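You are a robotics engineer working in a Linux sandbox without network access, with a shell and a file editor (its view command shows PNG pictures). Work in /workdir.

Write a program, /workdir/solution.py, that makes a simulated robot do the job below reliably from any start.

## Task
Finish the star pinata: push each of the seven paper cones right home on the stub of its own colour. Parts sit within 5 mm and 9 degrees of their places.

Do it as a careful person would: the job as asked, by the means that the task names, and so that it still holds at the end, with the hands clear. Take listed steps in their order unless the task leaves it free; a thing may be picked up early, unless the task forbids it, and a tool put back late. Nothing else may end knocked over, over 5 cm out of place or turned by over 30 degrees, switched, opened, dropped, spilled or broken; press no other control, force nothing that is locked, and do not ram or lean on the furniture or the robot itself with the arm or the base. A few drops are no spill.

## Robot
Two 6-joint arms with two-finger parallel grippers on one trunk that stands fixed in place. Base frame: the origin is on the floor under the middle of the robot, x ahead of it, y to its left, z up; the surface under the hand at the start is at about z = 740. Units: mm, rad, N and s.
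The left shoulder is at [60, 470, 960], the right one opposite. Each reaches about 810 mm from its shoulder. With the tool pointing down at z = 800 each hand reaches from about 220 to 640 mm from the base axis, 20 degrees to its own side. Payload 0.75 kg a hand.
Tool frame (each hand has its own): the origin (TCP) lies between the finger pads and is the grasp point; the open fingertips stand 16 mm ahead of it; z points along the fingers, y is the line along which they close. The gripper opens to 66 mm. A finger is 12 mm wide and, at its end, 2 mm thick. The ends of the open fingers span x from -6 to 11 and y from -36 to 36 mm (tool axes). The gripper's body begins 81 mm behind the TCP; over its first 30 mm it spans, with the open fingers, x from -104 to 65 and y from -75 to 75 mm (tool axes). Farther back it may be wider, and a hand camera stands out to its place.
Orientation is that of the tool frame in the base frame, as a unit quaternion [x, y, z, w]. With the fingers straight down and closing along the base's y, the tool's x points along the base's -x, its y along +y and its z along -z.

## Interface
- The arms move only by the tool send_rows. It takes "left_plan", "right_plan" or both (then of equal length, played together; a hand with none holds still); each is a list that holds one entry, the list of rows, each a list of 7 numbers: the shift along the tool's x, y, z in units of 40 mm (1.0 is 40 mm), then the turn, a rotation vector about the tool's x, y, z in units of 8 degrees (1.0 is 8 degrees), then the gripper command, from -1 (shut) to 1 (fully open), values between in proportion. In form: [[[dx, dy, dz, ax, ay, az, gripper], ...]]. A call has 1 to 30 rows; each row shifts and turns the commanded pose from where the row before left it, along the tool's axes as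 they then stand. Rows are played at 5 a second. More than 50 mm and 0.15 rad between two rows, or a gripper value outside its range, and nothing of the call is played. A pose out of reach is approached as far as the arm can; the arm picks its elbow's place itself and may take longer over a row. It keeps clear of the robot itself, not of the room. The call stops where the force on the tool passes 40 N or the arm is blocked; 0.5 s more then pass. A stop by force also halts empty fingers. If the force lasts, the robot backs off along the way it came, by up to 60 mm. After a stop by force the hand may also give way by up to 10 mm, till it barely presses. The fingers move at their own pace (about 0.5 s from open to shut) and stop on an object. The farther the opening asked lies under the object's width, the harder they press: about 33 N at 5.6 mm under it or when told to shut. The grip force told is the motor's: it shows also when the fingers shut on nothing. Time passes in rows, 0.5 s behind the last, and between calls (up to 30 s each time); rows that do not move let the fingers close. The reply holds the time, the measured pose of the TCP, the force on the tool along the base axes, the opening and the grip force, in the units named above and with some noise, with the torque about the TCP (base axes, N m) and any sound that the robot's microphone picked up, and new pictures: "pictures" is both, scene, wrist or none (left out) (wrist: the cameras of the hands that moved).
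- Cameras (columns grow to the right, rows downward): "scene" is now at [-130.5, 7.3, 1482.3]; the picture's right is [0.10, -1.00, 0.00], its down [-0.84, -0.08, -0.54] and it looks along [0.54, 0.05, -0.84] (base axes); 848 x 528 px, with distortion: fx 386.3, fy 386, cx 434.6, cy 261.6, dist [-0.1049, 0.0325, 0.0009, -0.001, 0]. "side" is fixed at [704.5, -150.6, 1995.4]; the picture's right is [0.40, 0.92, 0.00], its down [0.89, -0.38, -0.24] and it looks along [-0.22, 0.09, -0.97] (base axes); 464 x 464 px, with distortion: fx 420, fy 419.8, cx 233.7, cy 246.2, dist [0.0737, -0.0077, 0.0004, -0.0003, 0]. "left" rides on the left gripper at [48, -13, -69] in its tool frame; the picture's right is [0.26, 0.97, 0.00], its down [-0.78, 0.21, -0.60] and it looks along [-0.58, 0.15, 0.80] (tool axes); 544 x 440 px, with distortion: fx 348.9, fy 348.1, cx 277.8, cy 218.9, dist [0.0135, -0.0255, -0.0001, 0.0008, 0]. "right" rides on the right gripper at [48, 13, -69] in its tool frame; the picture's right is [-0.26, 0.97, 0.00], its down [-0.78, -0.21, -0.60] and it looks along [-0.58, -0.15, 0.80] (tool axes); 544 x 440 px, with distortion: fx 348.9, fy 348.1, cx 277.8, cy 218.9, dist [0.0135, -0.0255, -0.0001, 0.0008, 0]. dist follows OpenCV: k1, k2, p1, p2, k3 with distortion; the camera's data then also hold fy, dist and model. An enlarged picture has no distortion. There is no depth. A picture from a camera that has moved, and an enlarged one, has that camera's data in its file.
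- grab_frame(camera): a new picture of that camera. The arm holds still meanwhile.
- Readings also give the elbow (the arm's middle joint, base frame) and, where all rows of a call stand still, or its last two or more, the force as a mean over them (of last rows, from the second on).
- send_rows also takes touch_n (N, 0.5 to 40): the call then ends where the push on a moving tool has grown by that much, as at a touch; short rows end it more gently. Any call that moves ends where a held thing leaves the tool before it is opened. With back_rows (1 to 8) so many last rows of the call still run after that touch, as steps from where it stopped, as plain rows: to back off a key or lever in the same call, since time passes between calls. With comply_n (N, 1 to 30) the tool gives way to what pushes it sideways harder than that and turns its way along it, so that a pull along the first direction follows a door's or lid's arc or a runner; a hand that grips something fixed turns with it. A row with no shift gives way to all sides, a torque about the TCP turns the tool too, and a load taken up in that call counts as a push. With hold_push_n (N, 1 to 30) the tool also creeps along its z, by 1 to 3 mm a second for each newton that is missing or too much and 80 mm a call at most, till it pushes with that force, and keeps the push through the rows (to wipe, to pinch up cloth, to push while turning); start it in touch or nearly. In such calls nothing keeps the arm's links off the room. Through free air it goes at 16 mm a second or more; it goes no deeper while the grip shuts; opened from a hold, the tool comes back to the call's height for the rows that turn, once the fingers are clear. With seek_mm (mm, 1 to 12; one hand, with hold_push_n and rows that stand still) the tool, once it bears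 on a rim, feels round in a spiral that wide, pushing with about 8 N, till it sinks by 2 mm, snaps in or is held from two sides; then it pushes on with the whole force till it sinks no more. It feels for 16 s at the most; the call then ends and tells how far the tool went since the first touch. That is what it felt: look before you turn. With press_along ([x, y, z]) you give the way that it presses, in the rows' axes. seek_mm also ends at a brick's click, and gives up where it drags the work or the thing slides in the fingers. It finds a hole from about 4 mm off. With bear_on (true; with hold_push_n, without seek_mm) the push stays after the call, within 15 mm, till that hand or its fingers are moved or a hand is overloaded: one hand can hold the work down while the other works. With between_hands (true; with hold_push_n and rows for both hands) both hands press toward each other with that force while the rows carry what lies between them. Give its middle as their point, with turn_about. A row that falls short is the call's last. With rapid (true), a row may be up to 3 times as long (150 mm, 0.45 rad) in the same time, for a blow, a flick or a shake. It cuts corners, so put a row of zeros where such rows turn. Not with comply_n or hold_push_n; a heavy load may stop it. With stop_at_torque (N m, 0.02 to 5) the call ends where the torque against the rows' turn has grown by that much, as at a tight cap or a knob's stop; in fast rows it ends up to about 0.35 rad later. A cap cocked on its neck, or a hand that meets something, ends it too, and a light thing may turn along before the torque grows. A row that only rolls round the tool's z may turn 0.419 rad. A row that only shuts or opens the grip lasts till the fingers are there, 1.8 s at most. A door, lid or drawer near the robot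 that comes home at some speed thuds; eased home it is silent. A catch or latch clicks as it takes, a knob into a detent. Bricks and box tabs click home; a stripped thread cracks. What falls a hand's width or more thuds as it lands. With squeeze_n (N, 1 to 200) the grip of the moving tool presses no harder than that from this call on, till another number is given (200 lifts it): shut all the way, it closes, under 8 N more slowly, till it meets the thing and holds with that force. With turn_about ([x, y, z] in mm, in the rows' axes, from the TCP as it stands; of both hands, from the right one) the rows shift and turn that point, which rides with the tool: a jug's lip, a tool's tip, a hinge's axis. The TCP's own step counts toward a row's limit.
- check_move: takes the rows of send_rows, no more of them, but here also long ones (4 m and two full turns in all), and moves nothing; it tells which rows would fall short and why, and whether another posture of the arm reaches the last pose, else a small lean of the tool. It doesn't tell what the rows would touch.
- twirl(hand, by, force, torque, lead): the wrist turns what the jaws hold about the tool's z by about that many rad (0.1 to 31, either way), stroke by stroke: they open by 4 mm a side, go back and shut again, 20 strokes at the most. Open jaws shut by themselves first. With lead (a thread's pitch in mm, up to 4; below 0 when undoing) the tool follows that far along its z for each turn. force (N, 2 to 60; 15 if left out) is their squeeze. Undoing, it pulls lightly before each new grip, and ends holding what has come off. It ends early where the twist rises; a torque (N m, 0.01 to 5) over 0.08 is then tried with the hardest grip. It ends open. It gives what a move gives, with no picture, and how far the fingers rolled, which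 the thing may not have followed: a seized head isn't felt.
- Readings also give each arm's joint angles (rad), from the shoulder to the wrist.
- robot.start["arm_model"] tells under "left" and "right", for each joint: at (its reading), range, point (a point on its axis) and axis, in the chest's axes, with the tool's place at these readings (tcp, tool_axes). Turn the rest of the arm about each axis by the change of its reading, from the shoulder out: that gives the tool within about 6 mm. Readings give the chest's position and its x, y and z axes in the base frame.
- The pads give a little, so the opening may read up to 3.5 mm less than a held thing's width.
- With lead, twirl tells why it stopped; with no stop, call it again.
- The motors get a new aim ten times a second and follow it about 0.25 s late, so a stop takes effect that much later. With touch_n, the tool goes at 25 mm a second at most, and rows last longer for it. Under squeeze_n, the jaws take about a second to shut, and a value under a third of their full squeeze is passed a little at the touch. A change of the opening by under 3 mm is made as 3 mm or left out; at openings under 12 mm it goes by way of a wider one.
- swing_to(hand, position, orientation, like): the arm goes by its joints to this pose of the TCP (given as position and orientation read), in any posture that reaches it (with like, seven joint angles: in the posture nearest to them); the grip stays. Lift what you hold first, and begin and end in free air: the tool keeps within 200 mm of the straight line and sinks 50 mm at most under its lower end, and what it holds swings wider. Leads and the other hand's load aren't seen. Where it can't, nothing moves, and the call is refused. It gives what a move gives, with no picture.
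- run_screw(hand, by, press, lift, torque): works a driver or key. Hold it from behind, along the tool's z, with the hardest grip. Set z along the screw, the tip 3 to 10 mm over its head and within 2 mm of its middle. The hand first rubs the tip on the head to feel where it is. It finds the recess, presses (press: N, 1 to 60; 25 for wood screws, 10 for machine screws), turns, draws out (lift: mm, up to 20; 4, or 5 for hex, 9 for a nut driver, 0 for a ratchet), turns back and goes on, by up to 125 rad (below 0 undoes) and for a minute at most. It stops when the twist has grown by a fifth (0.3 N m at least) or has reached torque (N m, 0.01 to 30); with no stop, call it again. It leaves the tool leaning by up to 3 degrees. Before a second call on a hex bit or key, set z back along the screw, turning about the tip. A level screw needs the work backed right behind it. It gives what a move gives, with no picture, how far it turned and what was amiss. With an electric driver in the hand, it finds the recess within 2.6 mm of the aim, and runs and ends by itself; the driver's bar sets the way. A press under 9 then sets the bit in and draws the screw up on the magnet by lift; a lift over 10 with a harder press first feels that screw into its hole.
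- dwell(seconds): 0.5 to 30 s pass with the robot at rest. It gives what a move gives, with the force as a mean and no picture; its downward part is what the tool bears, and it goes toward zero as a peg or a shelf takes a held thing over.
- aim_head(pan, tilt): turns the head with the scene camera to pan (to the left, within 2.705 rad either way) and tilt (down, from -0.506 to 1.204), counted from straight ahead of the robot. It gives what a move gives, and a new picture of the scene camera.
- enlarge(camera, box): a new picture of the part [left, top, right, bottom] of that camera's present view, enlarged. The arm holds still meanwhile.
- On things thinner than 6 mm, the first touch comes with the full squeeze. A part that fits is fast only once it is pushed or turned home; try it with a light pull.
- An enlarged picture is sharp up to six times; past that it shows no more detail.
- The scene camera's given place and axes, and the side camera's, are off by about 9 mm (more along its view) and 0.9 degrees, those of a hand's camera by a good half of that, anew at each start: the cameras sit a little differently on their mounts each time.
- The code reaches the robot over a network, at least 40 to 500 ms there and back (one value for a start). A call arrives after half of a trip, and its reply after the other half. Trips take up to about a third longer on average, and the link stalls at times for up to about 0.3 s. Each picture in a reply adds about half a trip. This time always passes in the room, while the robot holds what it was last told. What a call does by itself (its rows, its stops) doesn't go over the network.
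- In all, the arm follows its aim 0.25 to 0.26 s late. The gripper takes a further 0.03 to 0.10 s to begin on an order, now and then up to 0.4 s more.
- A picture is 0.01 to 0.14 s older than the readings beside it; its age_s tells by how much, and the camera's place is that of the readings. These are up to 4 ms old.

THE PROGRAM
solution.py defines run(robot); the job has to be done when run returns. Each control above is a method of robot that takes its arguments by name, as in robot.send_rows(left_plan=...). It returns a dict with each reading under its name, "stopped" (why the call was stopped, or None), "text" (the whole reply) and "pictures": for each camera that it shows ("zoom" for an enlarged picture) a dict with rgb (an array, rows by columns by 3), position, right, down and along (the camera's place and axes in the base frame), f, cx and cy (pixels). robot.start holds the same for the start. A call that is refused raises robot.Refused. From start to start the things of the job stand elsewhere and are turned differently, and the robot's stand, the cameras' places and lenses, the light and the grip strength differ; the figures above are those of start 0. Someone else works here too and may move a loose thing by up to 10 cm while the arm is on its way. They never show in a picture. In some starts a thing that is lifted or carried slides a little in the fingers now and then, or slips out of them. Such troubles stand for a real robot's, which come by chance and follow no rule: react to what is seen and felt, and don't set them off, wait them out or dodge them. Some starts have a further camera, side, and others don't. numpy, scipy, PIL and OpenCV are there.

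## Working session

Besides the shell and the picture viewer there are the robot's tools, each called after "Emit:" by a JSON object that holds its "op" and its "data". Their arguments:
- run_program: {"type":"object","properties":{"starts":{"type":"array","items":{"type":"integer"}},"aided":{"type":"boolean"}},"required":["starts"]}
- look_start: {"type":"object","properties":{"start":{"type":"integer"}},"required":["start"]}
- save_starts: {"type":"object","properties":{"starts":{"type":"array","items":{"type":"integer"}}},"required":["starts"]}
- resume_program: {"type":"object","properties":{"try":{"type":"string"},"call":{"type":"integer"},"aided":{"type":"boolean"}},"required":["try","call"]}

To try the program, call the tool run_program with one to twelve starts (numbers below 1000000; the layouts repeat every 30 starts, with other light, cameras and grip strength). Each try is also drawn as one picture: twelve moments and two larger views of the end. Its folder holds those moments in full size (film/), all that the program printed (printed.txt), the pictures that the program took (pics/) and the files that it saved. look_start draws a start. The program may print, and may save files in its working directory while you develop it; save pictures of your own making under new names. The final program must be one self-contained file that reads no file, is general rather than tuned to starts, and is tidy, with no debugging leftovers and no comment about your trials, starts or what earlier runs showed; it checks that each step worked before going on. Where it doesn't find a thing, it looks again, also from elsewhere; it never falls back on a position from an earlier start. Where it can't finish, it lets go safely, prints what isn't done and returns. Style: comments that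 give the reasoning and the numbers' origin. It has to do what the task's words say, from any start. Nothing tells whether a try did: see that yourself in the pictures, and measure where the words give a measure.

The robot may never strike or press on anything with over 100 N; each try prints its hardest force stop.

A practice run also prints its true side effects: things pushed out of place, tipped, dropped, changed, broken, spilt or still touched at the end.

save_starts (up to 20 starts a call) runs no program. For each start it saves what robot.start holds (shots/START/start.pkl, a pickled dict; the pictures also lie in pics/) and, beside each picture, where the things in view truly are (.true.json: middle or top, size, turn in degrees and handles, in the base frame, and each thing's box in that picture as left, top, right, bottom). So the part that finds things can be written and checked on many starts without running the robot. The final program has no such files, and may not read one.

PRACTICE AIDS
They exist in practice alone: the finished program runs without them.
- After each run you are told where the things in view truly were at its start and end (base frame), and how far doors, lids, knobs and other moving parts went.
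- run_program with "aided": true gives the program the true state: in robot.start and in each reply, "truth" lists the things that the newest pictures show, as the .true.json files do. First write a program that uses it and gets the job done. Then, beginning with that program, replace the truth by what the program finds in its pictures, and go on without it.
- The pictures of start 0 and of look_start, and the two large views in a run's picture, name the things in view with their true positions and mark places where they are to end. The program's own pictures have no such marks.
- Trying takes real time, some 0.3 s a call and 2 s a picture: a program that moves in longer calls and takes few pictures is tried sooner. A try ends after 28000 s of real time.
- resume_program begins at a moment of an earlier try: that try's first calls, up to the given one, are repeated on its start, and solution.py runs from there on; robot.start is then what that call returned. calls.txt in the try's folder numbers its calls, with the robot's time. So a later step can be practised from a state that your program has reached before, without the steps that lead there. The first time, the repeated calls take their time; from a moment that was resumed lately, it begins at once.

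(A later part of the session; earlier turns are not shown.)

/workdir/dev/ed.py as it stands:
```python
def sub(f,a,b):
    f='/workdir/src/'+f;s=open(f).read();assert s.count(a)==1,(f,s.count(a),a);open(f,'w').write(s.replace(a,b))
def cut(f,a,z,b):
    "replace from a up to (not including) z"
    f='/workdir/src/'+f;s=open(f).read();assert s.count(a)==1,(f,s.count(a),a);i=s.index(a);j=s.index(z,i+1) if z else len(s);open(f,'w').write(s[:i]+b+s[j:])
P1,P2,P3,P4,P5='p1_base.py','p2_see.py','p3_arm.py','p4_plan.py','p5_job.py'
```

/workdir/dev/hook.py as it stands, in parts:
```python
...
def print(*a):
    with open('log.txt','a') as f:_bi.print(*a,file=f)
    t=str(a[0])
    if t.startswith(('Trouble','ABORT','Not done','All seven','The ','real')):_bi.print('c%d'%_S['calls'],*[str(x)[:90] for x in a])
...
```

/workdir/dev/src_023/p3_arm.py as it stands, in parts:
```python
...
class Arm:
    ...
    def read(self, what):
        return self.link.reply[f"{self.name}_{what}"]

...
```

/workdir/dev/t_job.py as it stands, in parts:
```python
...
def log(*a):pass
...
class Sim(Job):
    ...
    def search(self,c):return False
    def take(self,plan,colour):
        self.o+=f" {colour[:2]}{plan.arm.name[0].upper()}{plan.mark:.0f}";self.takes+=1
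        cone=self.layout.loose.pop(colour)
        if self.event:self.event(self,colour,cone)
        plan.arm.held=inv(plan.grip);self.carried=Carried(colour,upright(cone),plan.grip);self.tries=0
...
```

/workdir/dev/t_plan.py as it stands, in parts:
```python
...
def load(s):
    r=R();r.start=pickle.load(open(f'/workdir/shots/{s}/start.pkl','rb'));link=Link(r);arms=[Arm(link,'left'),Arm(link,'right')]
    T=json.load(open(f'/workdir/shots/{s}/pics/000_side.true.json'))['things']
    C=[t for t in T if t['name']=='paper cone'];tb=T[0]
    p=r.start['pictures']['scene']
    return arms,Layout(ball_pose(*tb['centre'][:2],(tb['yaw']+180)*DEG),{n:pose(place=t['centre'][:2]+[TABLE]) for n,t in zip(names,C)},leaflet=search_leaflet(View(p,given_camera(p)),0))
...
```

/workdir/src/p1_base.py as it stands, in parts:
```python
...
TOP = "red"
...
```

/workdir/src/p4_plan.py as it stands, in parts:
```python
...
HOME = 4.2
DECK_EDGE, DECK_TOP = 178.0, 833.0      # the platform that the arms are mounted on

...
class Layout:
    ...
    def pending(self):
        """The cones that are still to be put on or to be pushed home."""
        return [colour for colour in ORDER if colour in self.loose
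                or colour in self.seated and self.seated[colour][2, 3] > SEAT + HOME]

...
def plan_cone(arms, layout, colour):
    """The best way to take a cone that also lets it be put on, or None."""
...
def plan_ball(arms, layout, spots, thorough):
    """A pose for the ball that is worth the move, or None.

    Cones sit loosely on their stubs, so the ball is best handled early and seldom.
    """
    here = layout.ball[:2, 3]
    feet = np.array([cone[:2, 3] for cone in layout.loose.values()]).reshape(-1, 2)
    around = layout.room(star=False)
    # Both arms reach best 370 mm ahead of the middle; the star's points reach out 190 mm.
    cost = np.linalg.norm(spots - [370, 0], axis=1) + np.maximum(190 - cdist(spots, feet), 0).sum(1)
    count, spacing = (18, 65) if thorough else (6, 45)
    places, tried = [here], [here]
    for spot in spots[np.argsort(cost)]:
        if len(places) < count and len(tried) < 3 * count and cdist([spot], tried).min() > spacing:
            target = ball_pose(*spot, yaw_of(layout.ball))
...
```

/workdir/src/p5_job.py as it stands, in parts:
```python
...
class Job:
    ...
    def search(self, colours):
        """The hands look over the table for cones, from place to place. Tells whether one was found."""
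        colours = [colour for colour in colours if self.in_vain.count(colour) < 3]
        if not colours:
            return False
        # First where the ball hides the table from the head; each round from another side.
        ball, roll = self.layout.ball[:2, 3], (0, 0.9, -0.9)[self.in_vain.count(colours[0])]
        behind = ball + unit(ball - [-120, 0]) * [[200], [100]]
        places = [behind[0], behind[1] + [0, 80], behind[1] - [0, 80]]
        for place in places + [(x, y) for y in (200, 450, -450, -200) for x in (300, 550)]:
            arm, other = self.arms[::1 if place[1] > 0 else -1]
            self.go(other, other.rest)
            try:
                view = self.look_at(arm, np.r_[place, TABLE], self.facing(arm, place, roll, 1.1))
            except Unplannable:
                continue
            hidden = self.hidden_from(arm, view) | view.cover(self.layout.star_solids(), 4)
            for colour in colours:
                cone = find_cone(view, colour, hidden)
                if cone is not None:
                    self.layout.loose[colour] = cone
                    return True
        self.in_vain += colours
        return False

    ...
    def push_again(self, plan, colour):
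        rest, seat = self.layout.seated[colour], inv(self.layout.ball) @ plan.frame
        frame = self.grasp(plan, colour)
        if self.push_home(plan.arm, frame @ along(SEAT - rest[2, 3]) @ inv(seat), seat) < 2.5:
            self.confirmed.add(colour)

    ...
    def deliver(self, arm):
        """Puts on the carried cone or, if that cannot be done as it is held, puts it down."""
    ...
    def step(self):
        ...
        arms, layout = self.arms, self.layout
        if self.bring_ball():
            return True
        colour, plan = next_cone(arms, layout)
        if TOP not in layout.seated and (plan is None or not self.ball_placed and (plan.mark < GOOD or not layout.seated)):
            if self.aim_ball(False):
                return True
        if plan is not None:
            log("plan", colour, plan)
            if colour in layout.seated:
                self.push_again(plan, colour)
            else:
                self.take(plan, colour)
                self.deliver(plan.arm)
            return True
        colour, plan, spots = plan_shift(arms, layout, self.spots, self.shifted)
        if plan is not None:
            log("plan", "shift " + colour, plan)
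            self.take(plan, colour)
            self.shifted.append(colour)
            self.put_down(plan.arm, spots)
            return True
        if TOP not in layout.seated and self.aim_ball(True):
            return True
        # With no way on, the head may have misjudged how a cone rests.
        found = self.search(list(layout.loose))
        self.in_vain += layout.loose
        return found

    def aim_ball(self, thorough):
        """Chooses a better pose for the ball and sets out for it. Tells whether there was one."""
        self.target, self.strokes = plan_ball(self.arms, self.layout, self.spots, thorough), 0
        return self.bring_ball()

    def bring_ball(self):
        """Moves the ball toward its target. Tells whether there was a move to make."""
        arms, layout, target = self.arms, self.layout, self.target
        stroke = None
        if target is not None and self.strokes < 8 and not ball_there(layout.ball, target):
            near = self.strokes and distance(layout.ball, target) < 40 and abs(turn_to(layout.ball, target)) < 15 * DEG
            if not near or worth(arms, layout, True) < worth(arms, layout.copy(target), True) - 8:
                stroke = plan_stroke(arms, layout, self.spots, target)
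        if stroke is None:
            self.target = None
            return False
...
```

```bash
cd /workdir && cat > /tmp/e.py <<'EOF'
exec(open('/workdir/dev/ed.py').read())
sub(P4,"DECK_EDGE, DECK_TOP = 178.0, 833.0      # the platform that the arms are mounted on","# The platform that the arms are mounted on, with the 12 mm that the robot keeps off it by itself.\nDECK_EDGE, DECK_TOP = 190.0, 845.0")
sub(P4,"    here = layout.ball[:2, 3]\n","    here, spots = layout.ball[:2, 3], spots[np.abs(spots[:, 1]) < 350]\n")
cut(P5,"        # With no way on, the head","    def aim_ball",'''        # With no way on, the head may have misjudged how a cone rests.
        found = self.search(list(layout.loose))
        self.in_vain += layout.loose
        if found:
            return True
        # The top stub was kept bare as the ball's handle, which is of no more use.
        plan = plan_cone(arms, layout, TOP) if TOP in layout.pending() else None
        if plan is not None:
            self.fit_on(plan, TOP)
        return plan is not None

    def fit_on(self, plan, colour):
        log("plan", colour, plan)
        if colour in self.layout.seated:
            self.push_again(plan, colour)
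        else:
            self.take(plan, colour)
            self.deliver(plan.arm)

''')
cut(P5,'''            log("plan", colour, plan)
            if colour in layout.seated:''',"            return True\n        colour, plan, spots","            self.fit_on(plan, colour)\n")
EOF
python3 /tmp/e.py; time python3 dev/t_job.py plain $(seq 0 29) | cut -c1-230
```

```text
0  |l[410. -60.]87 |r[410. -60.]-30 yeL17 grR23 orR25 piR25 puL24 |l[410. -60.]15 blL19 reL28 6s
1  |r[370.  -0.]51 |l[370.  -0.]-30 yeL25 grR23 orR25 piR25 puL23 blL19 reL27 5s
2  |l[370.   0.]-30 yeL25 grR23 orR25 piR25 puL23 blL12 reL27 6s
3  |l[407.  12.]-30 yeL25 orR25 grR19 piR25 puL23 blL19 reL28 6s
4  |r[448. -98.]-60 yeL27 grR25 piR25 orR25 puL25 |r[448. -98.]-0 blL19 reL25 5s
5  |r[ 390. -100.]-45 yeL25 grR23 orR25 piR25 puL25 |r[ 390. -100.]30 blL9 reL24 7s
6  |r[410.   0.]-30 yeL29 grR23 piR25 orR22 puL23 blL19 reL28 4s
7  |l[389.  -3.]-30 yeL29 grR23 orR25 piR25 puL23 blL19 reL26 5s
8  |l[390. -60.]-30 yeL25 grR23 orR19 piR25 puL23 blL16 reL26 4s
9  |r[ 419. -162.]-60 yeL24 grR25 orR21 piR25 puL23 |r[ 410. -100.]-15 blL19 reL24 6s
10  |r[410. -80.]-132 |r[410. -80.]-30 yeL25 grR23 orR25 piR25 puL25 |r[410. -80.]30 blL19 reL28 6s
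11  |r[ 450. -100.]-142 |r[ 450. -100.]-60 yeL28 grR25 orR24 piR25 puL24 |r[ 450. -100.]-15 blL6 reL24 6s
12  |r[310.  20.]-15 yeL24 grR23 orR25 piR23 puL25 blL19 reL26 5s
13  |r[410. -40.]-30 yeL25 grR23 orR25 piR25 puL23 blL17 reL26 5s
14  |r[ 390. -100.]-45 yeL25 grR25 orR25 piR25 puL25 |r[445. -85.]-150 |l[445. 120.]-150 |l[390. 120.]-150 blR19 reR27 8s
15  |r[430. -40.]-60 |l[430. -40.]-30 yeL16 grR23 orR22 piR25 puL23 |l[430. -40.]45 blL19 reL27 7s
16  |r[410. -80.]-30 yeL25 grR23 orR25 piR25 puL22 |l[410. -80.]15 blL19 reL17 6s
17  |r[592. -38.]-54 |r[592. -38.]-135 yeL29 grR22 orR25 blR25 |r[592. -38.]173 |r[592. -38.]120 piR25 |l[ 450. -120.]120 puL6>[490. 340.] |l[510. -20.]60 puL19 reL24 14s
18  |r[430.   0.]-71 |l[430.   0.]-30 yeL18 grR19 orR17 piR25 puL23 blL17 reL15 5s
19  |r[ 489. -104.]-34 yeL21 grR23 orR17 piR23 puL25 |l[550.  40.]-48 |l[550.  40.]-120 blR17 reL31 7s
20  |r[414. -16.]-97 |l[414. -16.]-30 yeL25 grR23 orR24 piR25 puL20 blL17 |r[470. -80.]-30 reL26 6s
21  |l[328. -30.]-15 yeL18 orR22 piR24 grR19 puL25 blL19 reL27 7s
22  |r[ 490. -120.]-60 yeL25 grR25 orR25 piR25 puL17 |r[450. -80.]-0 blL19 reL26 5s
23  |r[409. -74.]-130 |r[409. -74.]-30 yeL25 grR22 orR15 piR25 puL25 |l[409. -74.]15 blL19 reL28 6s
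24  |r[417. -20.]-17 |l[417. -20.]-30 yeL25 grR23 orR22 piR24 puL16 blL17 reL24 5s
25  |r[450.   0.]-21 |l[450.   0.]-30 yeL25 grR23 piR25 puL23 |l[450.   0.]-150 |l[450.   0.]150 orR25 blL19 reL24 6s
26  |r[370. -80.]-161 |r[370. -80.]-60 yeL25 grR25 orR20 piR25 puL25 |l[490. -60.]-10 |r[490. -60.]90 blR15 reL29 8s
27  |r[410. -80.]-30 yeL25 grR14 orR24 piR25 puL25 |l[410. -80.]-0 blL19 reL27 9s
28  |r[330. -40.]-45 yeL24 grR22 orR25 piR25 puL23 blL17 reL18 6s
29  |r[410. -80.]-30 yeL25 grR23 orR25 piR25 puL25 |r[410. -80.]30 blL19 reL26 8s
real	1m37.128s
user	3m6.534s
sys	0m0.367s
```

```bash
cd /workdir && grep -h "FOLLOW" runs/02[34]_*/log.txt | cut -c1-520; grep -B2 -A1 "^c192 " runs/024_start34/texts.txt | sed 's/| \(left\|right\)_\(ft\|wrist\|mean\|grasp\|finger\|elbow\)[^|]*//g' | cut -c1-1100; cat dev/cross.py
```

```text
FOLLOW right c 554 557 aligned True from [ 57.3   6.5 114.1 -11.9  50.6  49.9] via [ 54.3  -9.8 121.4  -1.9  57.1  59.1] [ 51.1  -2.3 128.2   0.   17.2 148.7] [ 51.1  -2.3 128.2   0.  -17.2 148.7] [ 47.9   5.4 135.2 102.  -58.1 139.7] [ 64.2  24.  119.9 109.5 -33.5 117.7] now [ 63.5  24.1 120.7 109.6 -34.2 118. ]
FOLLOW right c 191 192 aligned True from [ 20.   12.   95.1   4.8  62.  -28. ] via [ -0.4   5.1 115.4   0.   17.2 -54.5] [ -0.4   5.1 115.4   0.  -17.2 -54.5] [ -18.2   -0.9  133.1 -145.7  -54.4   63.7] now [ -0.3   4.1 115.9  -7.2   0.9 -48. ]
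c191 ('send_rows',) time: 292.0 | left_position: [358.1, 558.3, 1095.8] | left_orientation: [0.001, 1.0, -0.004, -0.007] | left_joint angles: [-0.29, -0.145, 0.0, 1.614, 0.002, 1.688, -0.291] | right_position: [471.5, -305.3, 959.7] | right_orientation: [-0.392, 0.914, 0.029, 0.098] | right_joint angles: [0.351, 0.199, 0.0, 1.667, 0.077, 1.084, -0.489] | right joints allow a turn about the tool's z of: [3.491, -2.443] | chest position: [-0.1, 0.0, 959.9] | chest axes: [[1.0, 0.0, 0.0], [0.0, 1.0, 0.0], [0.0, 0.0, 1.0]] | head pan, tilt: [-0.052, 0.782]
PLAY right n42 bias [-0.  -1.6  0.3 -0.1 -0.3 -0.1] from [ 20.   12.   95.1   4.8  62.  -28. ] to [ -18.2   -0.9  133.1 -145.7  -54.4   63.7]
c192 ('send_rows',) time: 296.0 | left_position: [357.9, 558.3, 1095.9] | left_orientation: [0.0, 1.0, -0.004, -0.007] | left_joint angles: [-0.29, -0.145, 0.0, 1.616, 0.002, 1.688, -0.291] | right_position: [571.8, -473.2, 1002.0] | right_orientation: [-0.4, 0.773, -0.23, 0.436] | right_joint angles: [-0.005, 0.072, 0.0, 2.023, -0.126, 0.016, -0.838] | right hand out of reach, approached as far as the arm can: row 15 (row 15: the arm can't take that pose from this posture; short by 22.0 mm and 0.122 rad) | right joints allow a turn about the tool's z of: [6.283, -5.061] | chest position: [-0.1, 0.0, 959.9] | chest axes: [[1.0, 0.0, 0.0], [0.0, 1.0, 0.0], [0.0, 0.0, 1.0]] | head pan, tilt: [-0.052, 0.782]
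PLAY right n17 bias [0. 0. 0. 0. 0. 0.] from [ -0.3   4.1 115.9  -7.2   0.9 -48. ] to [-16.7  -8.4  91.8   0.   96.6 -16.7]
import sys,glob,pickle,re
exec(''.join(open(f'/workdir/src/{p}').read() for p in ('p1_base.py','p2_see.py','p3_arm.py')))
np.set_printoptions(precision=1,suppress=True,linewidth=200)
ok=[]
for d in sorted(glob.glob(f'runs/{sys.argv[1]}_*')):
    T={int(l.split()[0][1:]):l for l in open(d+'/texts.txt') if l[0]=='c'}
    bad=[int(l.split()[3]) for l in open(d+'/log.txt') if l.startswith('FOLLOW')]
    for c,name,goal,bias,aim,path in pickle.load(open(d+'/paths.pkl','rb')):
        P=np.vstack([goal,path]);p=(P[:,4]+bias[4])/DEG
        for i in np.nonzero(p[:-1]*p[1:]<0)[0]:
            p2=p+np.sign(p[i+1]-p[i])*.2
            msg=[re.search(r'out of reach.*?row (\d+)',T[k]) for k in range(c+1,c+2+(len(path)-1)//30)]
            if c in bad or any(msg):print(d[5:],c,'row',i+1,p2[max(i-1,0):i+3],'roll',round(P[i,3]/DEG),'step',(P[i+1]-P[i])/DEG,[m and m[1] for m in msg],c in bad)
            else:ok.append((min(abs(p2[i]),abs(p2[i+1])),abs(p2[i]+p2[i+1])/2,abs(p[i+1]-p[i])))
ok=np.array(ok);print(len(ok),np.sort(ok[:,0])[:25],np.sort(ok[:,1])[:15],np.percentile(ok[:,2],[0,10,50,100]))
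```

```bash
cd /workdir && python3 dev/cross.py 024; python3 dev/cross.py 023; grep -n "def eased_steps" -A18 src/p3_arm.py | head -3
```

```text
024_start31 554 row 28 [  6.6   0.   -6.6 -11.6] roll 0 step [ 0.   0.   0.   0.  -6.6  0. ] [None, None, '1'] True
024_start34 191 row 14 [11.1  6.2 -0.3 -6.9] roll 0 step [ 0.   0.   0.   0.  -6.5  0. ] ['15', None] True
99 [0. 0. 0. 0. 0. 0. 0. 0. 0. 0. 0. 0. 0. 0. 0. 0. 0. 0. 0. 0. 0. 0. 0. 0. 0.] [2.6 2.8 2.8 2.9 2.9 2.9 2.9 2.9 3.  3.  3.  3.  3.  3.  3. ] [6.5 6.6 6.6 6.6]
134 [0. 0. 0. 0. 0. 0. 0. 0. 0. 0. 0. 0. 0. 0. 0. 0. 0. 0. 0. 0. 0. 0. 0. 0. 0.] [2.1 2.6 2.8 2.8 2.8 2.8 2.8 2.9 2.9 2.9 2.9 2.9 2.9 2.9 2.9] [6.5 6.6 6.6 6.6]
71:def eased_steps(start, end):
72-    """Rows' worth of joints from one set to another, slower at both ends so that nothing is jolted."""
73-    if np.allclose(start, end):
```

```bash
cd /workdir && python3 - <<'EOF'
import glob,re,numpy as np
for d in sorted(glob.glob('runs/02[34]_*')):
    L=open(d+'/log.txt').read().split('\n');i=max(k for k,l in enumerate(L) if 'true ball' in l)
    o=[]
    for c,v,t in re.findall(r'(\w\w) \[([^\]]*)\] (\d+)',L[i][20:]):
        v=np.array(v.split(),float);o.append(f'{c} {np.linalg.norm(v):.1f}({v[2]:.1f}) {t}')
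    print(d[5:].ljust(12),' '.join(o))
EOF
```

```text
023_start11  ye 5.0(2.6) 72 gr 4.9(2.4) 72 or 5.3(2.8) 72 pi 4.5(2.0) 72 pu 4.6(2.3) 72 bl 3.3(1.7) 69 re 1.1(0.4) 0
023_start12  ye 5.1(2.8) 72 gr 5.3(2.9) 72 or 4.7(2.1) 72 pi 5.3(2.9) 72 pu 4.4(2.0) 72 bl 3.7(1.0) 72 re 1.1(0.4) 0
023_start13  ye 4.9(2.3) 72 gr 4.4(2.0) 71 or 4.6(2.1) 72 pi 4.9(2.6) 72 pu 5.3(2.9) 72 bl 4.4(2.6) 71 re 0.4(0.4) 0
023_start15  ye 4.1(1.6) 72 gr 4.3(1.7) 72 or 4.6(2.1) 72 pi 4.1(2.6) 71 pu 4.7(2.3) 72 bl 4.2(1.8) 72 re 1.1(0.4) 0
023_start16  ye 4.9(2.5) 72 gr 4.2(1.7) 72 or 4.5(2.0) 72 pi 5.5(3.3) 73 pu 5.1(2.6) 72 bl 4.7(2.4) 72 re 1.1(0.4) 0
023_start18  ye 4.7(2.3) 72 gr 4.8(2.5) 72 or 4.4(2.0) 72 pi 4.5(2.0) 72 pu 4.5(2.0) 72 bl 3.4(1.9) 71 re 1.1(0.4) 0
023_start19  ye 5.0(2.6) 72 gr 5.1(2.0) 72 or 4.3(1.6) 72 pi 5.1(2.6) 72 pu 4.8(2.5) 72 bl 3.1(1.3) 70 re 0.4(0.4) 0
023_start20  ye 4.8(2.2) 72 gr 4.6(1.7) 72 or 4.8(2.4) 72 pi 4.9(2.5) 72 pu 4.5(2.0) 72 bl 3.0(1.5) 70 re 0.4(0.4) 0
023_start22  ye 5.2(2.6) 72 gr 4.5(2.0) 72 or 4.5(2.1) 72 pi 4.7(2.1) 72 pu 4.4(1.6) 71 bl 2.8(1.2) 69 re 0.4(0.4) 0
023_start23  ye 4.8(2.4) 72 gr 4.4(1.9) 72 or 4.3(1.8) 71 pi 4.8(2.4) 72 pu 3.8(2.3) 71 bl 3.4(1.9) 71 re 1.1(0.4) 0
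023_start24  ye 4.8(2.5) 72 gr 4.8(2.0) 72 or 4.5(2.0) 72 pi 5.1(2.8) 72 pu 4.4(2.0) 72 bl 3.0(1.2) 70 re 0.4(0.4) 0
023_start25  ye 4.7(2.3) 72 gr 4.4(2.0) 72 or 3.9(2.4) 71 pi 4.7(2.1) 72 pu 4.4(2.0) 72 bl 4.1(2.6) 71 re 1.5(0.4) 0
024_start27  ye 5.3(3.0) 72 gr 3.5(2.0) 71 or 4.6(2.0) 72 pi 4.6(2.1) 72 pu 4.5(2.0) 72 bl 4.4(2.0) 72 re 1.5(0.4) 0
024_start28  ye 4.9(2.2) 72 gr 5.0(2.7) 72 or 5.0(2.7) 72 pi 3.3(1.5) 71 bl 3.5(1.9) 71 re 1.1(0.4) 0
024_start29  ye 5.4(2.9) 72 gr 4.8(2.5) 72 or 5.1(2.6) 72 pi 4.2(1.8) 72 pu 4.2(1.8) 72 bl 2.6(1.0) 70 re 1.1(0.4) 0
024_start31  ye 4.8(2.5) 72 gr 4.5(2.0) 72 or 4.7(2.3) 73 pi 5.3(2.6) 72 pu 5.3(2.9) 72 bl 5.3(2.9) 72 re 0.4(0.4) 0
024_start32  ye 5.0(2.7) 72 gr 5.3(2.6) 72 or 4.9(2.4) 72 pi 3.0(1.4) 69 pu 4.6(2.2) 72 bl 2.3(0.4) 69 re 1.4(0.4) 0
024_start33  ye 4.8(2.3) 72 gr 5.2(2.8) 72 or 4.8(2.4) 72 pi 4.2(1.6) 72 pu 4.4(2.0) 72 bl 4.8(2.4) 72 re 1.5(0.4) 0
024_start34  gr 3.7(2.2) 70 or 3.0(1.4) 70 pi 4.4(2.0) 72 pu 4.3(1.8) 72
024_start37  ye 4.7(2.3) 72 gr 4.5(2.0) 72 pi 4.7(2.1) 72 pu 4.4(2.0) 72 re 0.4(0.4) 0
```

```bash
cd /workdir && cat runs/013_*/printed.txt | cut -c1-220 | tail -70; cat dev/x4.py | tail -60; python3 -c "
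import json;d=json.load(open('shots/0/pics/000_scene.true.json'));print(d.keys());print(json.dumps(d)[:1800])"
```

```text
up t181.7 right p [367.7 -48.  935.1] err [-0.5  0.6 -2.2] [-0.   0.1 -0.1] bias [ 0.1  1.3 -3.5 -0.5  2.  -0.6] F [-0.6, -1.1, -3.6] gap 0.0 26.2 []
up t184.0 right p [365.9 -52.2 931. ] err [-2.4 -3.6 -6.3] [-1.7  1.  -0. ] bias [ 0.1  1.9 -3.5 -0.7  2.8 -0.9] F [-0.5, -2.3, -0.8] gap 0.0 25.7 []
up t186.3 right p [364.8 -52.7 932. ] err [-3.4 -4.1 -5.3] [-1.7  1.3  0. ] bias [ 0.1  2.3 -3.5 -0.6  3.1 -0.9] F [4.1, 3.4, 2.6] gap 0.0 25.8 []
up t188.7 right p [364.6 -53.7 929.6] err [-3.6 -5.1 -7.7] [-2.3  1.3  0.1] bias [ 0.   3.3 -3.5 -0.8  3.5 -1. ] F [3.1, 4.3, 7.1] gap 0.0 25.8 []
      truth ball [406.0, 12.0, 849.0] 60.0 0 orange (array([3. , 0.7, 2.5]), 69)
mv t193.5 right p [383.  -46.4 924.2] err [ -6.1  -3.5 -13.5] [-2.7  1.7  0.1] bias [ 0.   3.3 -3.5 -0.8  3.5 -1. ] F [-0.1, -1.0, 2.3] gap 0.0 25.9 []
      truth ball [406.0, 12.0, 849.0] 61.0 0 orange (array([ 1.1, -0.7,  0.4]), 68)
mv t198.3 right p [409.2 -36.5 932.8] err [-4.1 -7.1 -7.4] [-2.5  1.4 -0.7] bias [ 0.   3.3 -3.5 -0.8  3.5 -1. ] F [-3.9, -4.8, 6.6] gap 0.0 25.2 []
      truth ball [407.0, 14.0, 849.0] 61.0 0 orange (array([ 5. , -0.1,  2.1]), 73)
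mv t202.9 right p [439.2 -19.9 933.5] err [  0.9  -8.1 -10.2] [-2.   1.2 -1.1] bias [ 0.   3.3 -3.5 -0.8  3.5 -1. ] F [-0.9, -2.9, -1.3] gap 0.0 25.7 []
      truth ball [407.0, 13.0, 849.0] 61.0 0 orange (array([3.6, 0.3, 1.2]), 72)
mv t207.1 right p [459.3  -0.2 933. ] err [ -2.3  -5.2 -14. ] [-2.2  1.3 -0.5] bias [ 0.   3.3 -3.5 -0.8  3.5 -1. ] F [-1.5, -2.0, -1.8] gap 0.0 26.6 []
      truth ball [407.0, 13.0, 849.0] 61.0 0 orange (array([3.9, 0.8, 2. ]), 72)
down t211.1 right p [462.1   6.8 938. ] err [-0.4  0.5 -3.7] [ 0.5  0.2 -0. ] bias [ 0.  0. -0. -0.  0. -0.] F [-0.2, 1.5, 1.2] gap 0.0 25.7 []
down t221.9 right p [459.7   2.7 926.7] err [ -2.9  -3.6 -15. ] [-2.1  1.3 -0. ] bias [ 0.1  2.9 -3.5 -0.5  3.  -1.1] F [0.5, -0.9, 1.9] gap 0.0 25.7 []
      truth ball [407.0, 13.0, 849.0] 61.0 0 orange (array([3.9, 0.8, 2. ]), 72)
view 5.555127143859863 0.5828220858895705 [-0.3 -2.1  1.7] [-1.2  0.4 -0.1]
errors [-0.1  0.2 -0.2  0.8  0.7 -0.2] [-0.3 -1.   0.9] [ 0.1 -0.1 -0. ]
view 0 0.6053571428571428 [ 0.3  4.2 -2.7] [0.7 0.5 0.2]
errors [-0.4  0.2 -0.4  1.5  0.9 -0.9] [-0.1 -1.2 -0.5] [-0.   0.  -0.1]
view 0 0.5918367346938775 [-0.1  0.2 -0.5] [ 0.3 -0.1 -0.1]
errors [-0.4  0.2 -0.4  1.5  0.8 -0.8] [-0.3 -1.5 -0.6] [-0.1  0.  -0. ]
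best 10.446637428203672 180.0 [-0.7  0.8  1.6 -0.5  1.4  2.7]
hover t258.5 left p [345.3 188.  908.9] err [ 0.7 -2.  -2.4] [0.3 0.3 0.1] bias [0. 0. 0. 0. 0. 0.] F [2.0, -0.8, 0.9] gap 65.9 0.1 []
cone 0.788135593220339 [-1.6 -1.6 -0.5] [ 0.  -0.9 -0. ]
go t265.1 left p [323.2 187.  790.1] err [ 0.2 -1.4 -0.6] [-0.   0.  -0.1] bias [0. 0. 0. 0. 0. 0.] F [0.8, -0.7, 1.5] gap 65.9 0.1 []
cone 0.7131147540983607 [-3.3 -0.4 -1.2] [-1.2 -1.8  0. ]
go t268.5 left p [289.4 187.6 773.3] err [-0.2 -0.4 -1.2] [ 0.1 -0.   0. ] bias [ 0.1 -0.7  0.4 -0.1 -0.3  0.1] F [5.2, -4.5, -3.9] gap 65.9 0.1 []
cone 0.5172413793103449 [1.7 0.3 1.4] [-0.8 -1.   0. ]
go t276.4 left p [266.6 188.2 760.2] err [ 0.3 -0.  -0.8] [-0.  -0.   0.2] bias [ 0.1 -0.3  0.3 -0.1 -0.2  0.1] F [-3.2, 2.4, 1.0] gap 65.9 0.0 []
cone 0.5268817204301075 [ 0.5 -0.2  0.7] [-0.2  0.5 -0. ]
grip t280.6 left p [267.  187.1 762.3] err [ 0.7 -1.1  1.3] [-0.2  0.3  0.2] bias [ 0.1 -0.3  0.3 -0.1 -0.2  0.1] F [-2.3, 2.1, 0.8] gap 42.5 10.1 []
lift t283.5 left p [266.5 187.5 908.1] err [-0.6  0.4 -4.2] [0.2 0.4 0.1] bias [ 0.1 -0.3  0.3 -0.1 -0.2  0.1] F [-0.3, -0.4, -4.4] gap 42.5 10.3 []
held 0.43157894736842106 [0.4 1.4 1.2] [ 1.5  2.7 -1.7]
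best 20.0 20.0 [-0.7  0.5  1.4 -1.   0.9  1.5]
held 0.6559139784946236 [ 0.6  1.5 -0.7] [-0.1  0.9  0.1]
ball 0.7204301075268817 [ 0.8 -0.9  1.2] [ 0.3 -0.5 -0.5]
   cone in stub [ -3.3  -0.5 128.5] [-1.2 -2.7 57.2]
s115 t304.1 left p [403.8  12.1 992.9] err [-1.4  0.5 -3. ] [0.4 0.6 0.1] bias [ 0.2 -1.1  0.6 -0.6 -0.2  0.4] F [0.6, -0.7, -3.1] gap 42.2 10.0 []
held 0.6129032258064516 [ 0.7  1.4 -0.8] [-0.   0.8  0. ]
ball 0.4406779661016949 [ 0.2  0.4 -0.3] [ 0.  -0.2 -0.1]
   cone in stub [ -0.1  -1.  113.1] [-0.1  0.7 57.3]
aim 95 read [-0.5 -0.5 95.8] F [-0.7  1.2  3.5] 42.2 []
aim 80 read [ 1.   0.1 83.5] F [1.6 2.1 3.2] 42.5 []
aim 72 read [ 1.6  0.1 77.2] F [1.5 3.6 3.8] 42.9 []
aim 66 read [ 1.7  0.2 72.1] F [2.  3.1 3.8] 42.9 []
aim 60 read [ 1.5 -0.1 68.4] F [-1.  -2.5  9.1] 42.9 []
      truth ball [407.0, 13.0, 849.0] 61.0 0 red (array([-0.9, -0.5,  0.4]), 0)
aim 54 read [ 1.9  0.4 64.3] F [-0.5 -1.8 10.1] 42.9 []
aim 48 read [ 2.1  1.7 63.9] F [-2.7 -1.  12.9] 42.9 []
      truth ball [407.0, 13.0, 848.0] 61.0 0 red (array([-0.5,  0.9, -1.6]), 0)
aim 42 read [ 2.3  2.1 63.1] F [-3.  -6.2 17.3] 42.9 []
aim 36 read [ 3.4  3.  63.4] F [-4.2 -8.9 20.6] 42.9 []
      truth ball [407.0, 13.0, 848.0] 61.0 0 red (array([ 0.4,  1.4, -1.6]), 0)
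aim 30 read [ 5.2  4.4 63. ] F [-5.3 -8.2 26.4] 42.9 []
      truth ball [407.0, 11.0, 849.0] 62.0 1 red (array([ 0.8,  2.7, -1.6]), 1)
aim 50 read [ 3.7  2.2 63.8] F [ 1.2 -1.8  6.3] 42.9 []
aim 65 read [ 2.4 -0.1 66.2] F [ 2.7  3.3 -2.9] 42.9 []
aim 75 read [ 1.7 -2.3 68. ] F [ 2.7  3.3 -5.9] 42.9 []
      truth ball [406.0, 14.0, 850.0] 61.0 1 red (array([ 0. , -0. ,  3.4]), 2)
aim 85 read [ 1.5 -2.6 77.4] F [ 2.   5.  -6.5] 42.9 []
      truth ball [406.0, 14.0, 850.0] 61.0 1 red (array([ 0.5, -0.9, 12.4]), 2)
aim 70 read [ 3.2  0.  75.8] F [2.8 4.  3.2] 42.9 []
aim 60 read [ 3.   0.1 65.6] F [1.6 2.3 2.4] 42.9 []
      truth ball [407.0, 13.0, 849.0] 61.0 0 red (array([ 0.5, -0.9,  0.4]), 0)
aim 65 read [ 2.9 -0.1 65.9] F [ 3.4  3.2 -1.9] 42.9 []
open t342.6 left p [404.8  11.3 946. ] err [-0.8 -0.9  0.4] [0.3 0.3 0. ] bias [ 0.2 -0.6  0.2 -0.2  0.1  0.1] F [1.4, -1.5, -0.9] gap 59.9 0.0 []
      truth ball [407.0, 13.0, 849.0] 61.0 0 red (array([ 0.5, -0.9,  0.4]), 0)
      truth ball [407.0, 13.0, 849.0] 61.0 0 red (array([ 0.5, -0.9,  0.4]), 0)
      truth ball [407.0, 13.0, 849.0] 61.0 0 red (array([ 0.5, -0.9,  0.4]), 0)
def run(robot):
    job=Job(robot);job.prepare();job.survey();a=job.arms[1];job.calibrate(a);link=job.link
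    ball=job.layout.ball;az=np.arctan2(*(ball[:2,3]-a.shoulder[:2,3])[::-1])
    fr=pose(about(2,az),ball[:3,3]);g=BALL_GRIPS[1]
    J=nearest(a.postures(drawn_back(fr,1)@g),[0,0,1.5,0,1,0]);plan=Plan(0,a,fr,g,J)
    fr=job.reach(plan,None);print('gap',a.grip(0,squeeze_n=200))
    def rep(tag):
        a.look();t=truth(link,'pinata ball')[0]
        print(tag,'lag',twist(a.hand,a.frames(a.goal)[2])[:3],twist(a.hand,a.frames(a.goal)[2])[3:]/DEG,'F',a.read('wrist_force'),a.read('finger_gap'),t['centre'],t['yaw'],'tilt',t['tilt'],t['foot_top_z'])
    rep('start')
    for lift in (6,14):
        a.line([shifted(fr,lift*UP)@g],3);rep(f'lift{lift}')
        for name,d in (('out',fr[:3,0]),('side',-fr[:3,1])):
            for k in (30,60,90,60,30,0):
                a.line([shifted(fr,lift*UP+k*d)@g],6);rep(f'{name}{k}')
    for lift in (20,26,32,38,44,38,32,26,20,14,8,0):
        a.line([shifted(fr,lift*UP)@g],3);rep(f'lift{lift}')
    job.withdraw(a)
dict_keys(['time_s', 'things'])
{"time_s": 0.0, "things": [{"name": "pinata ball", "centre": [594.0, 38.0, 849.0], "size": [197.0, 178.0, 219.0], "yaw": -35.0, "tilt": 0, "foot_top_z": [740.0, 959.0], "box": [401, 113, 482, 206]}, {"name": "paper cone", "centre": [387.0, -481.0, 801.0], "size": [45.0, 45.0, 121.0], "yaw": 62.0, "tilt": 0, "foot_top_z": [740.0, 861.0], "box": [647, 232, 687, 275]}, {"name": "paper cone", "centre": [355.0, 394.0, 801.0], "size": [45.0, 45.0, 121.0], "yaw": 96.0, "tilt": 0, "foot_top_z": [740.0, 861.0], "box": [263, 217, 295, 260]}, {"name": "paper cone", "centre": [383.0, -262.0, 801.0], "size": [45.0, 45.0, 121.0], "yaw": -17.0, "tilt": 0, "foot_top_z": [740.0, 861.0], "box": [555, 225, 585, 269]}, {"name": "paper cone", "centre": [495.0, -402.0, 801.0], "size": [45.0, 45.0, 121.0], "yaw": -62.0,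 "tilt": 0, "foot_top_z": [740.0, 861.0], "box": [606, 191, 641, 235]}, {"name": "paper cone", "centre": [355.0, 242.0, 801.0], "size": [45.0, 45.0, 121.0], "yaw": -142.0, "tilt": 0, "foot_top_z": [740.0, 861.0], "box": [332, 221, 358, 264]}, {"name": "paper cone", "centre": [419.0, 466.0, 801.0], "size": [45.0, 45.0, 121.0], "yaw": 43.0, "tilt": 0, "foot_top_z": [740.0, 861.0], "box": [242, 192, 275, 236]}, {"name": "paper cone", "centre": [365.0, 123.0, 801.0], "size": [45.0, 45.0, 121.0], "yaw": 105.0, "tilt": 0, "foot_top_z": [740.0, 861.0], "box": [389, 220, 410, 264]}]}
```

```bash
cd /workdir && ls runs/023_start16 runs/023_start16/film | grep -v "^v[0-9]"; tail -5 runs/023_start16/printed.txt | cut -c1-600; ls start0 start0/pics
```

```text
runs/023_start16:
calls.txt
film
film.png
fits.pkl
log.txt
paths.pkl
pics
printed.txt
solution.py
texts.txt

runs/023_start16/film:
00_0s.png
01_34s.png
02_106s.png
03_166s.png
04_250s.png
05_440s.png
06_524s.png
07_684s.png
08_728s.png
09_870s.png
10_1051s.png
11_1053s.png
c456 Trouble: the blue cone does not go on its stub.
c555 All seven cones are home.
c555 real 1798 calls 555
start0:
pics

start0/pics:
000_left.json
000_left.png
000_right.json
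000_right.png
000_scene.json
000_scene.png
000_side.json
000_side.png
```

View /workdir/runs/023_start16/film.png

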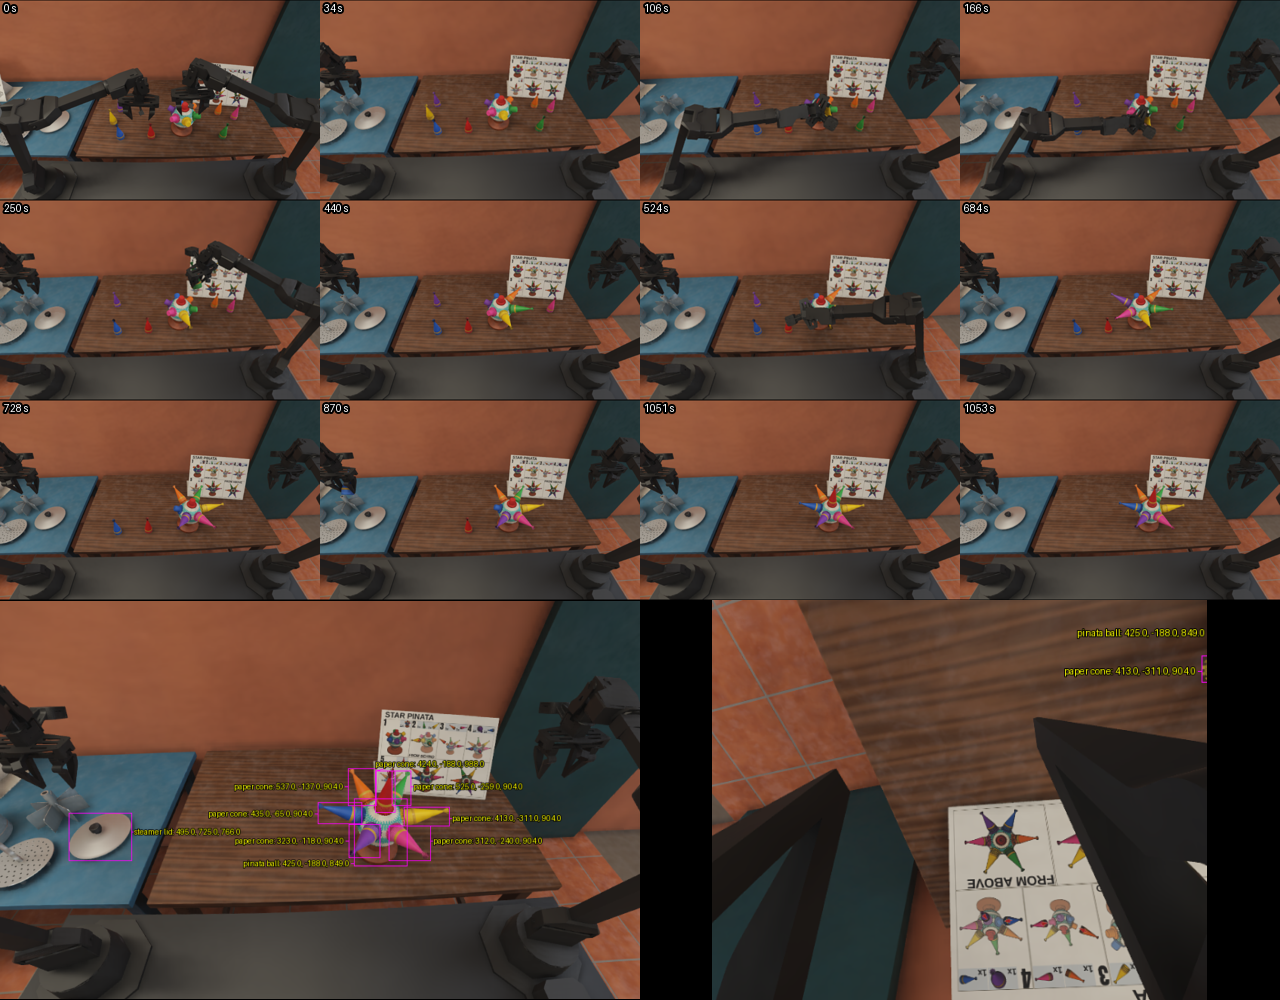

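View /workdir/start0/pics/000_side.png

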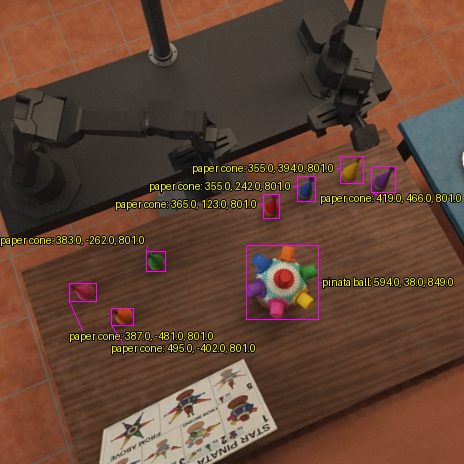

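```bash
cd /workdir && python3 - <<'EOF'
import glob,re,numpy as np
np.set_printoptions(precision=2,suppress=True)
V=[];first={}
c22,s22=np.cos(np.radians(22)),np.sin(np.radians(22))
for d in sorted(glob.glob('runs/02[234]_*')):
    L=open(d+'/log.txt').read().split('\n');born={};last=[]
    for k,l in enumerate(L):
        if 'true ball' in l:
            t=int(re.search(r' t(\d+)',L[k-1])[1]);last=[]
            for c,v,tilt in re.findall(r'(\w\w) \[([^\]]*)\] (\d+)',l[20:]):
                if c=='re':continue
                v=np.array(v.split(),float);born.setdefault(c,t)
                last.append((t-born[c],v[2]*c22+v[0]*s22,v[2]*s22-v[0]*c22,v[1],int(tilt)))
                if t==born[c]:first[d,c]=last[-1]
    V+=last
V=np.array(V);F=np.array(list(first.values()))
for name,W in (('fresh',F),('<150s',V[V[:,0]<150]),('150-400',V[(V[:,0]>=150)&(V[:,0]<400)]),('400-700',V[(V[:,0]>=400)&(V[:,0]<700)]),('>700',V[V[:,0]>=700])):
    print(name,len(W),'radial %.2f sd %.2f'%(W[:,1].mean(),W[:,1].std()),'z',np.unique((W[:,2]+906.86).round(),return_counts=True),'side sd %.2f'%W[:,3].std(),'tilt',np.unique(W[:,4],return_counts=True))
EOF
```

```text
fresh 161 radial 1.88 sd 0.70 z (array([904., 905., 906.]), array([  9,  29, 123])) side sd 0.79 tilt (array([68., 69., 70., 71., 72.]), array([58, 79, 12,  4,  8]))
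<150s 23 radial 2.79 sd 0.64 z (array([904., 905., 906.]), array([ 8, 13,  2])) side sd 0.79 tilt (array([69., 70., 71., 72.]), array([5, 4, 6, 8]))
150-400 40 radial 3.37 sd 0.60 z (array([904., 905.]), array([31,  9])) side sd 0.84 tilt (array([69., 70., 71., 72.]), array([ 1,  2,  7, 30]))
400-700 56 radial 3.46 sd 0.50 z (array([904., 905., 906.]), array([51,  4,  1])) side sd 1.04 tilt (array([69., 70., 71., 72., 73.]), array([ 1,  1,  5, 48,  1]))
>700 42 radial 3.73 sd 0.43 z (array([904., 905.]), array([40,  2])) side sd 1.10 tilt (array([71., 72., 73.]), array([ 2, 39,  1]))
```

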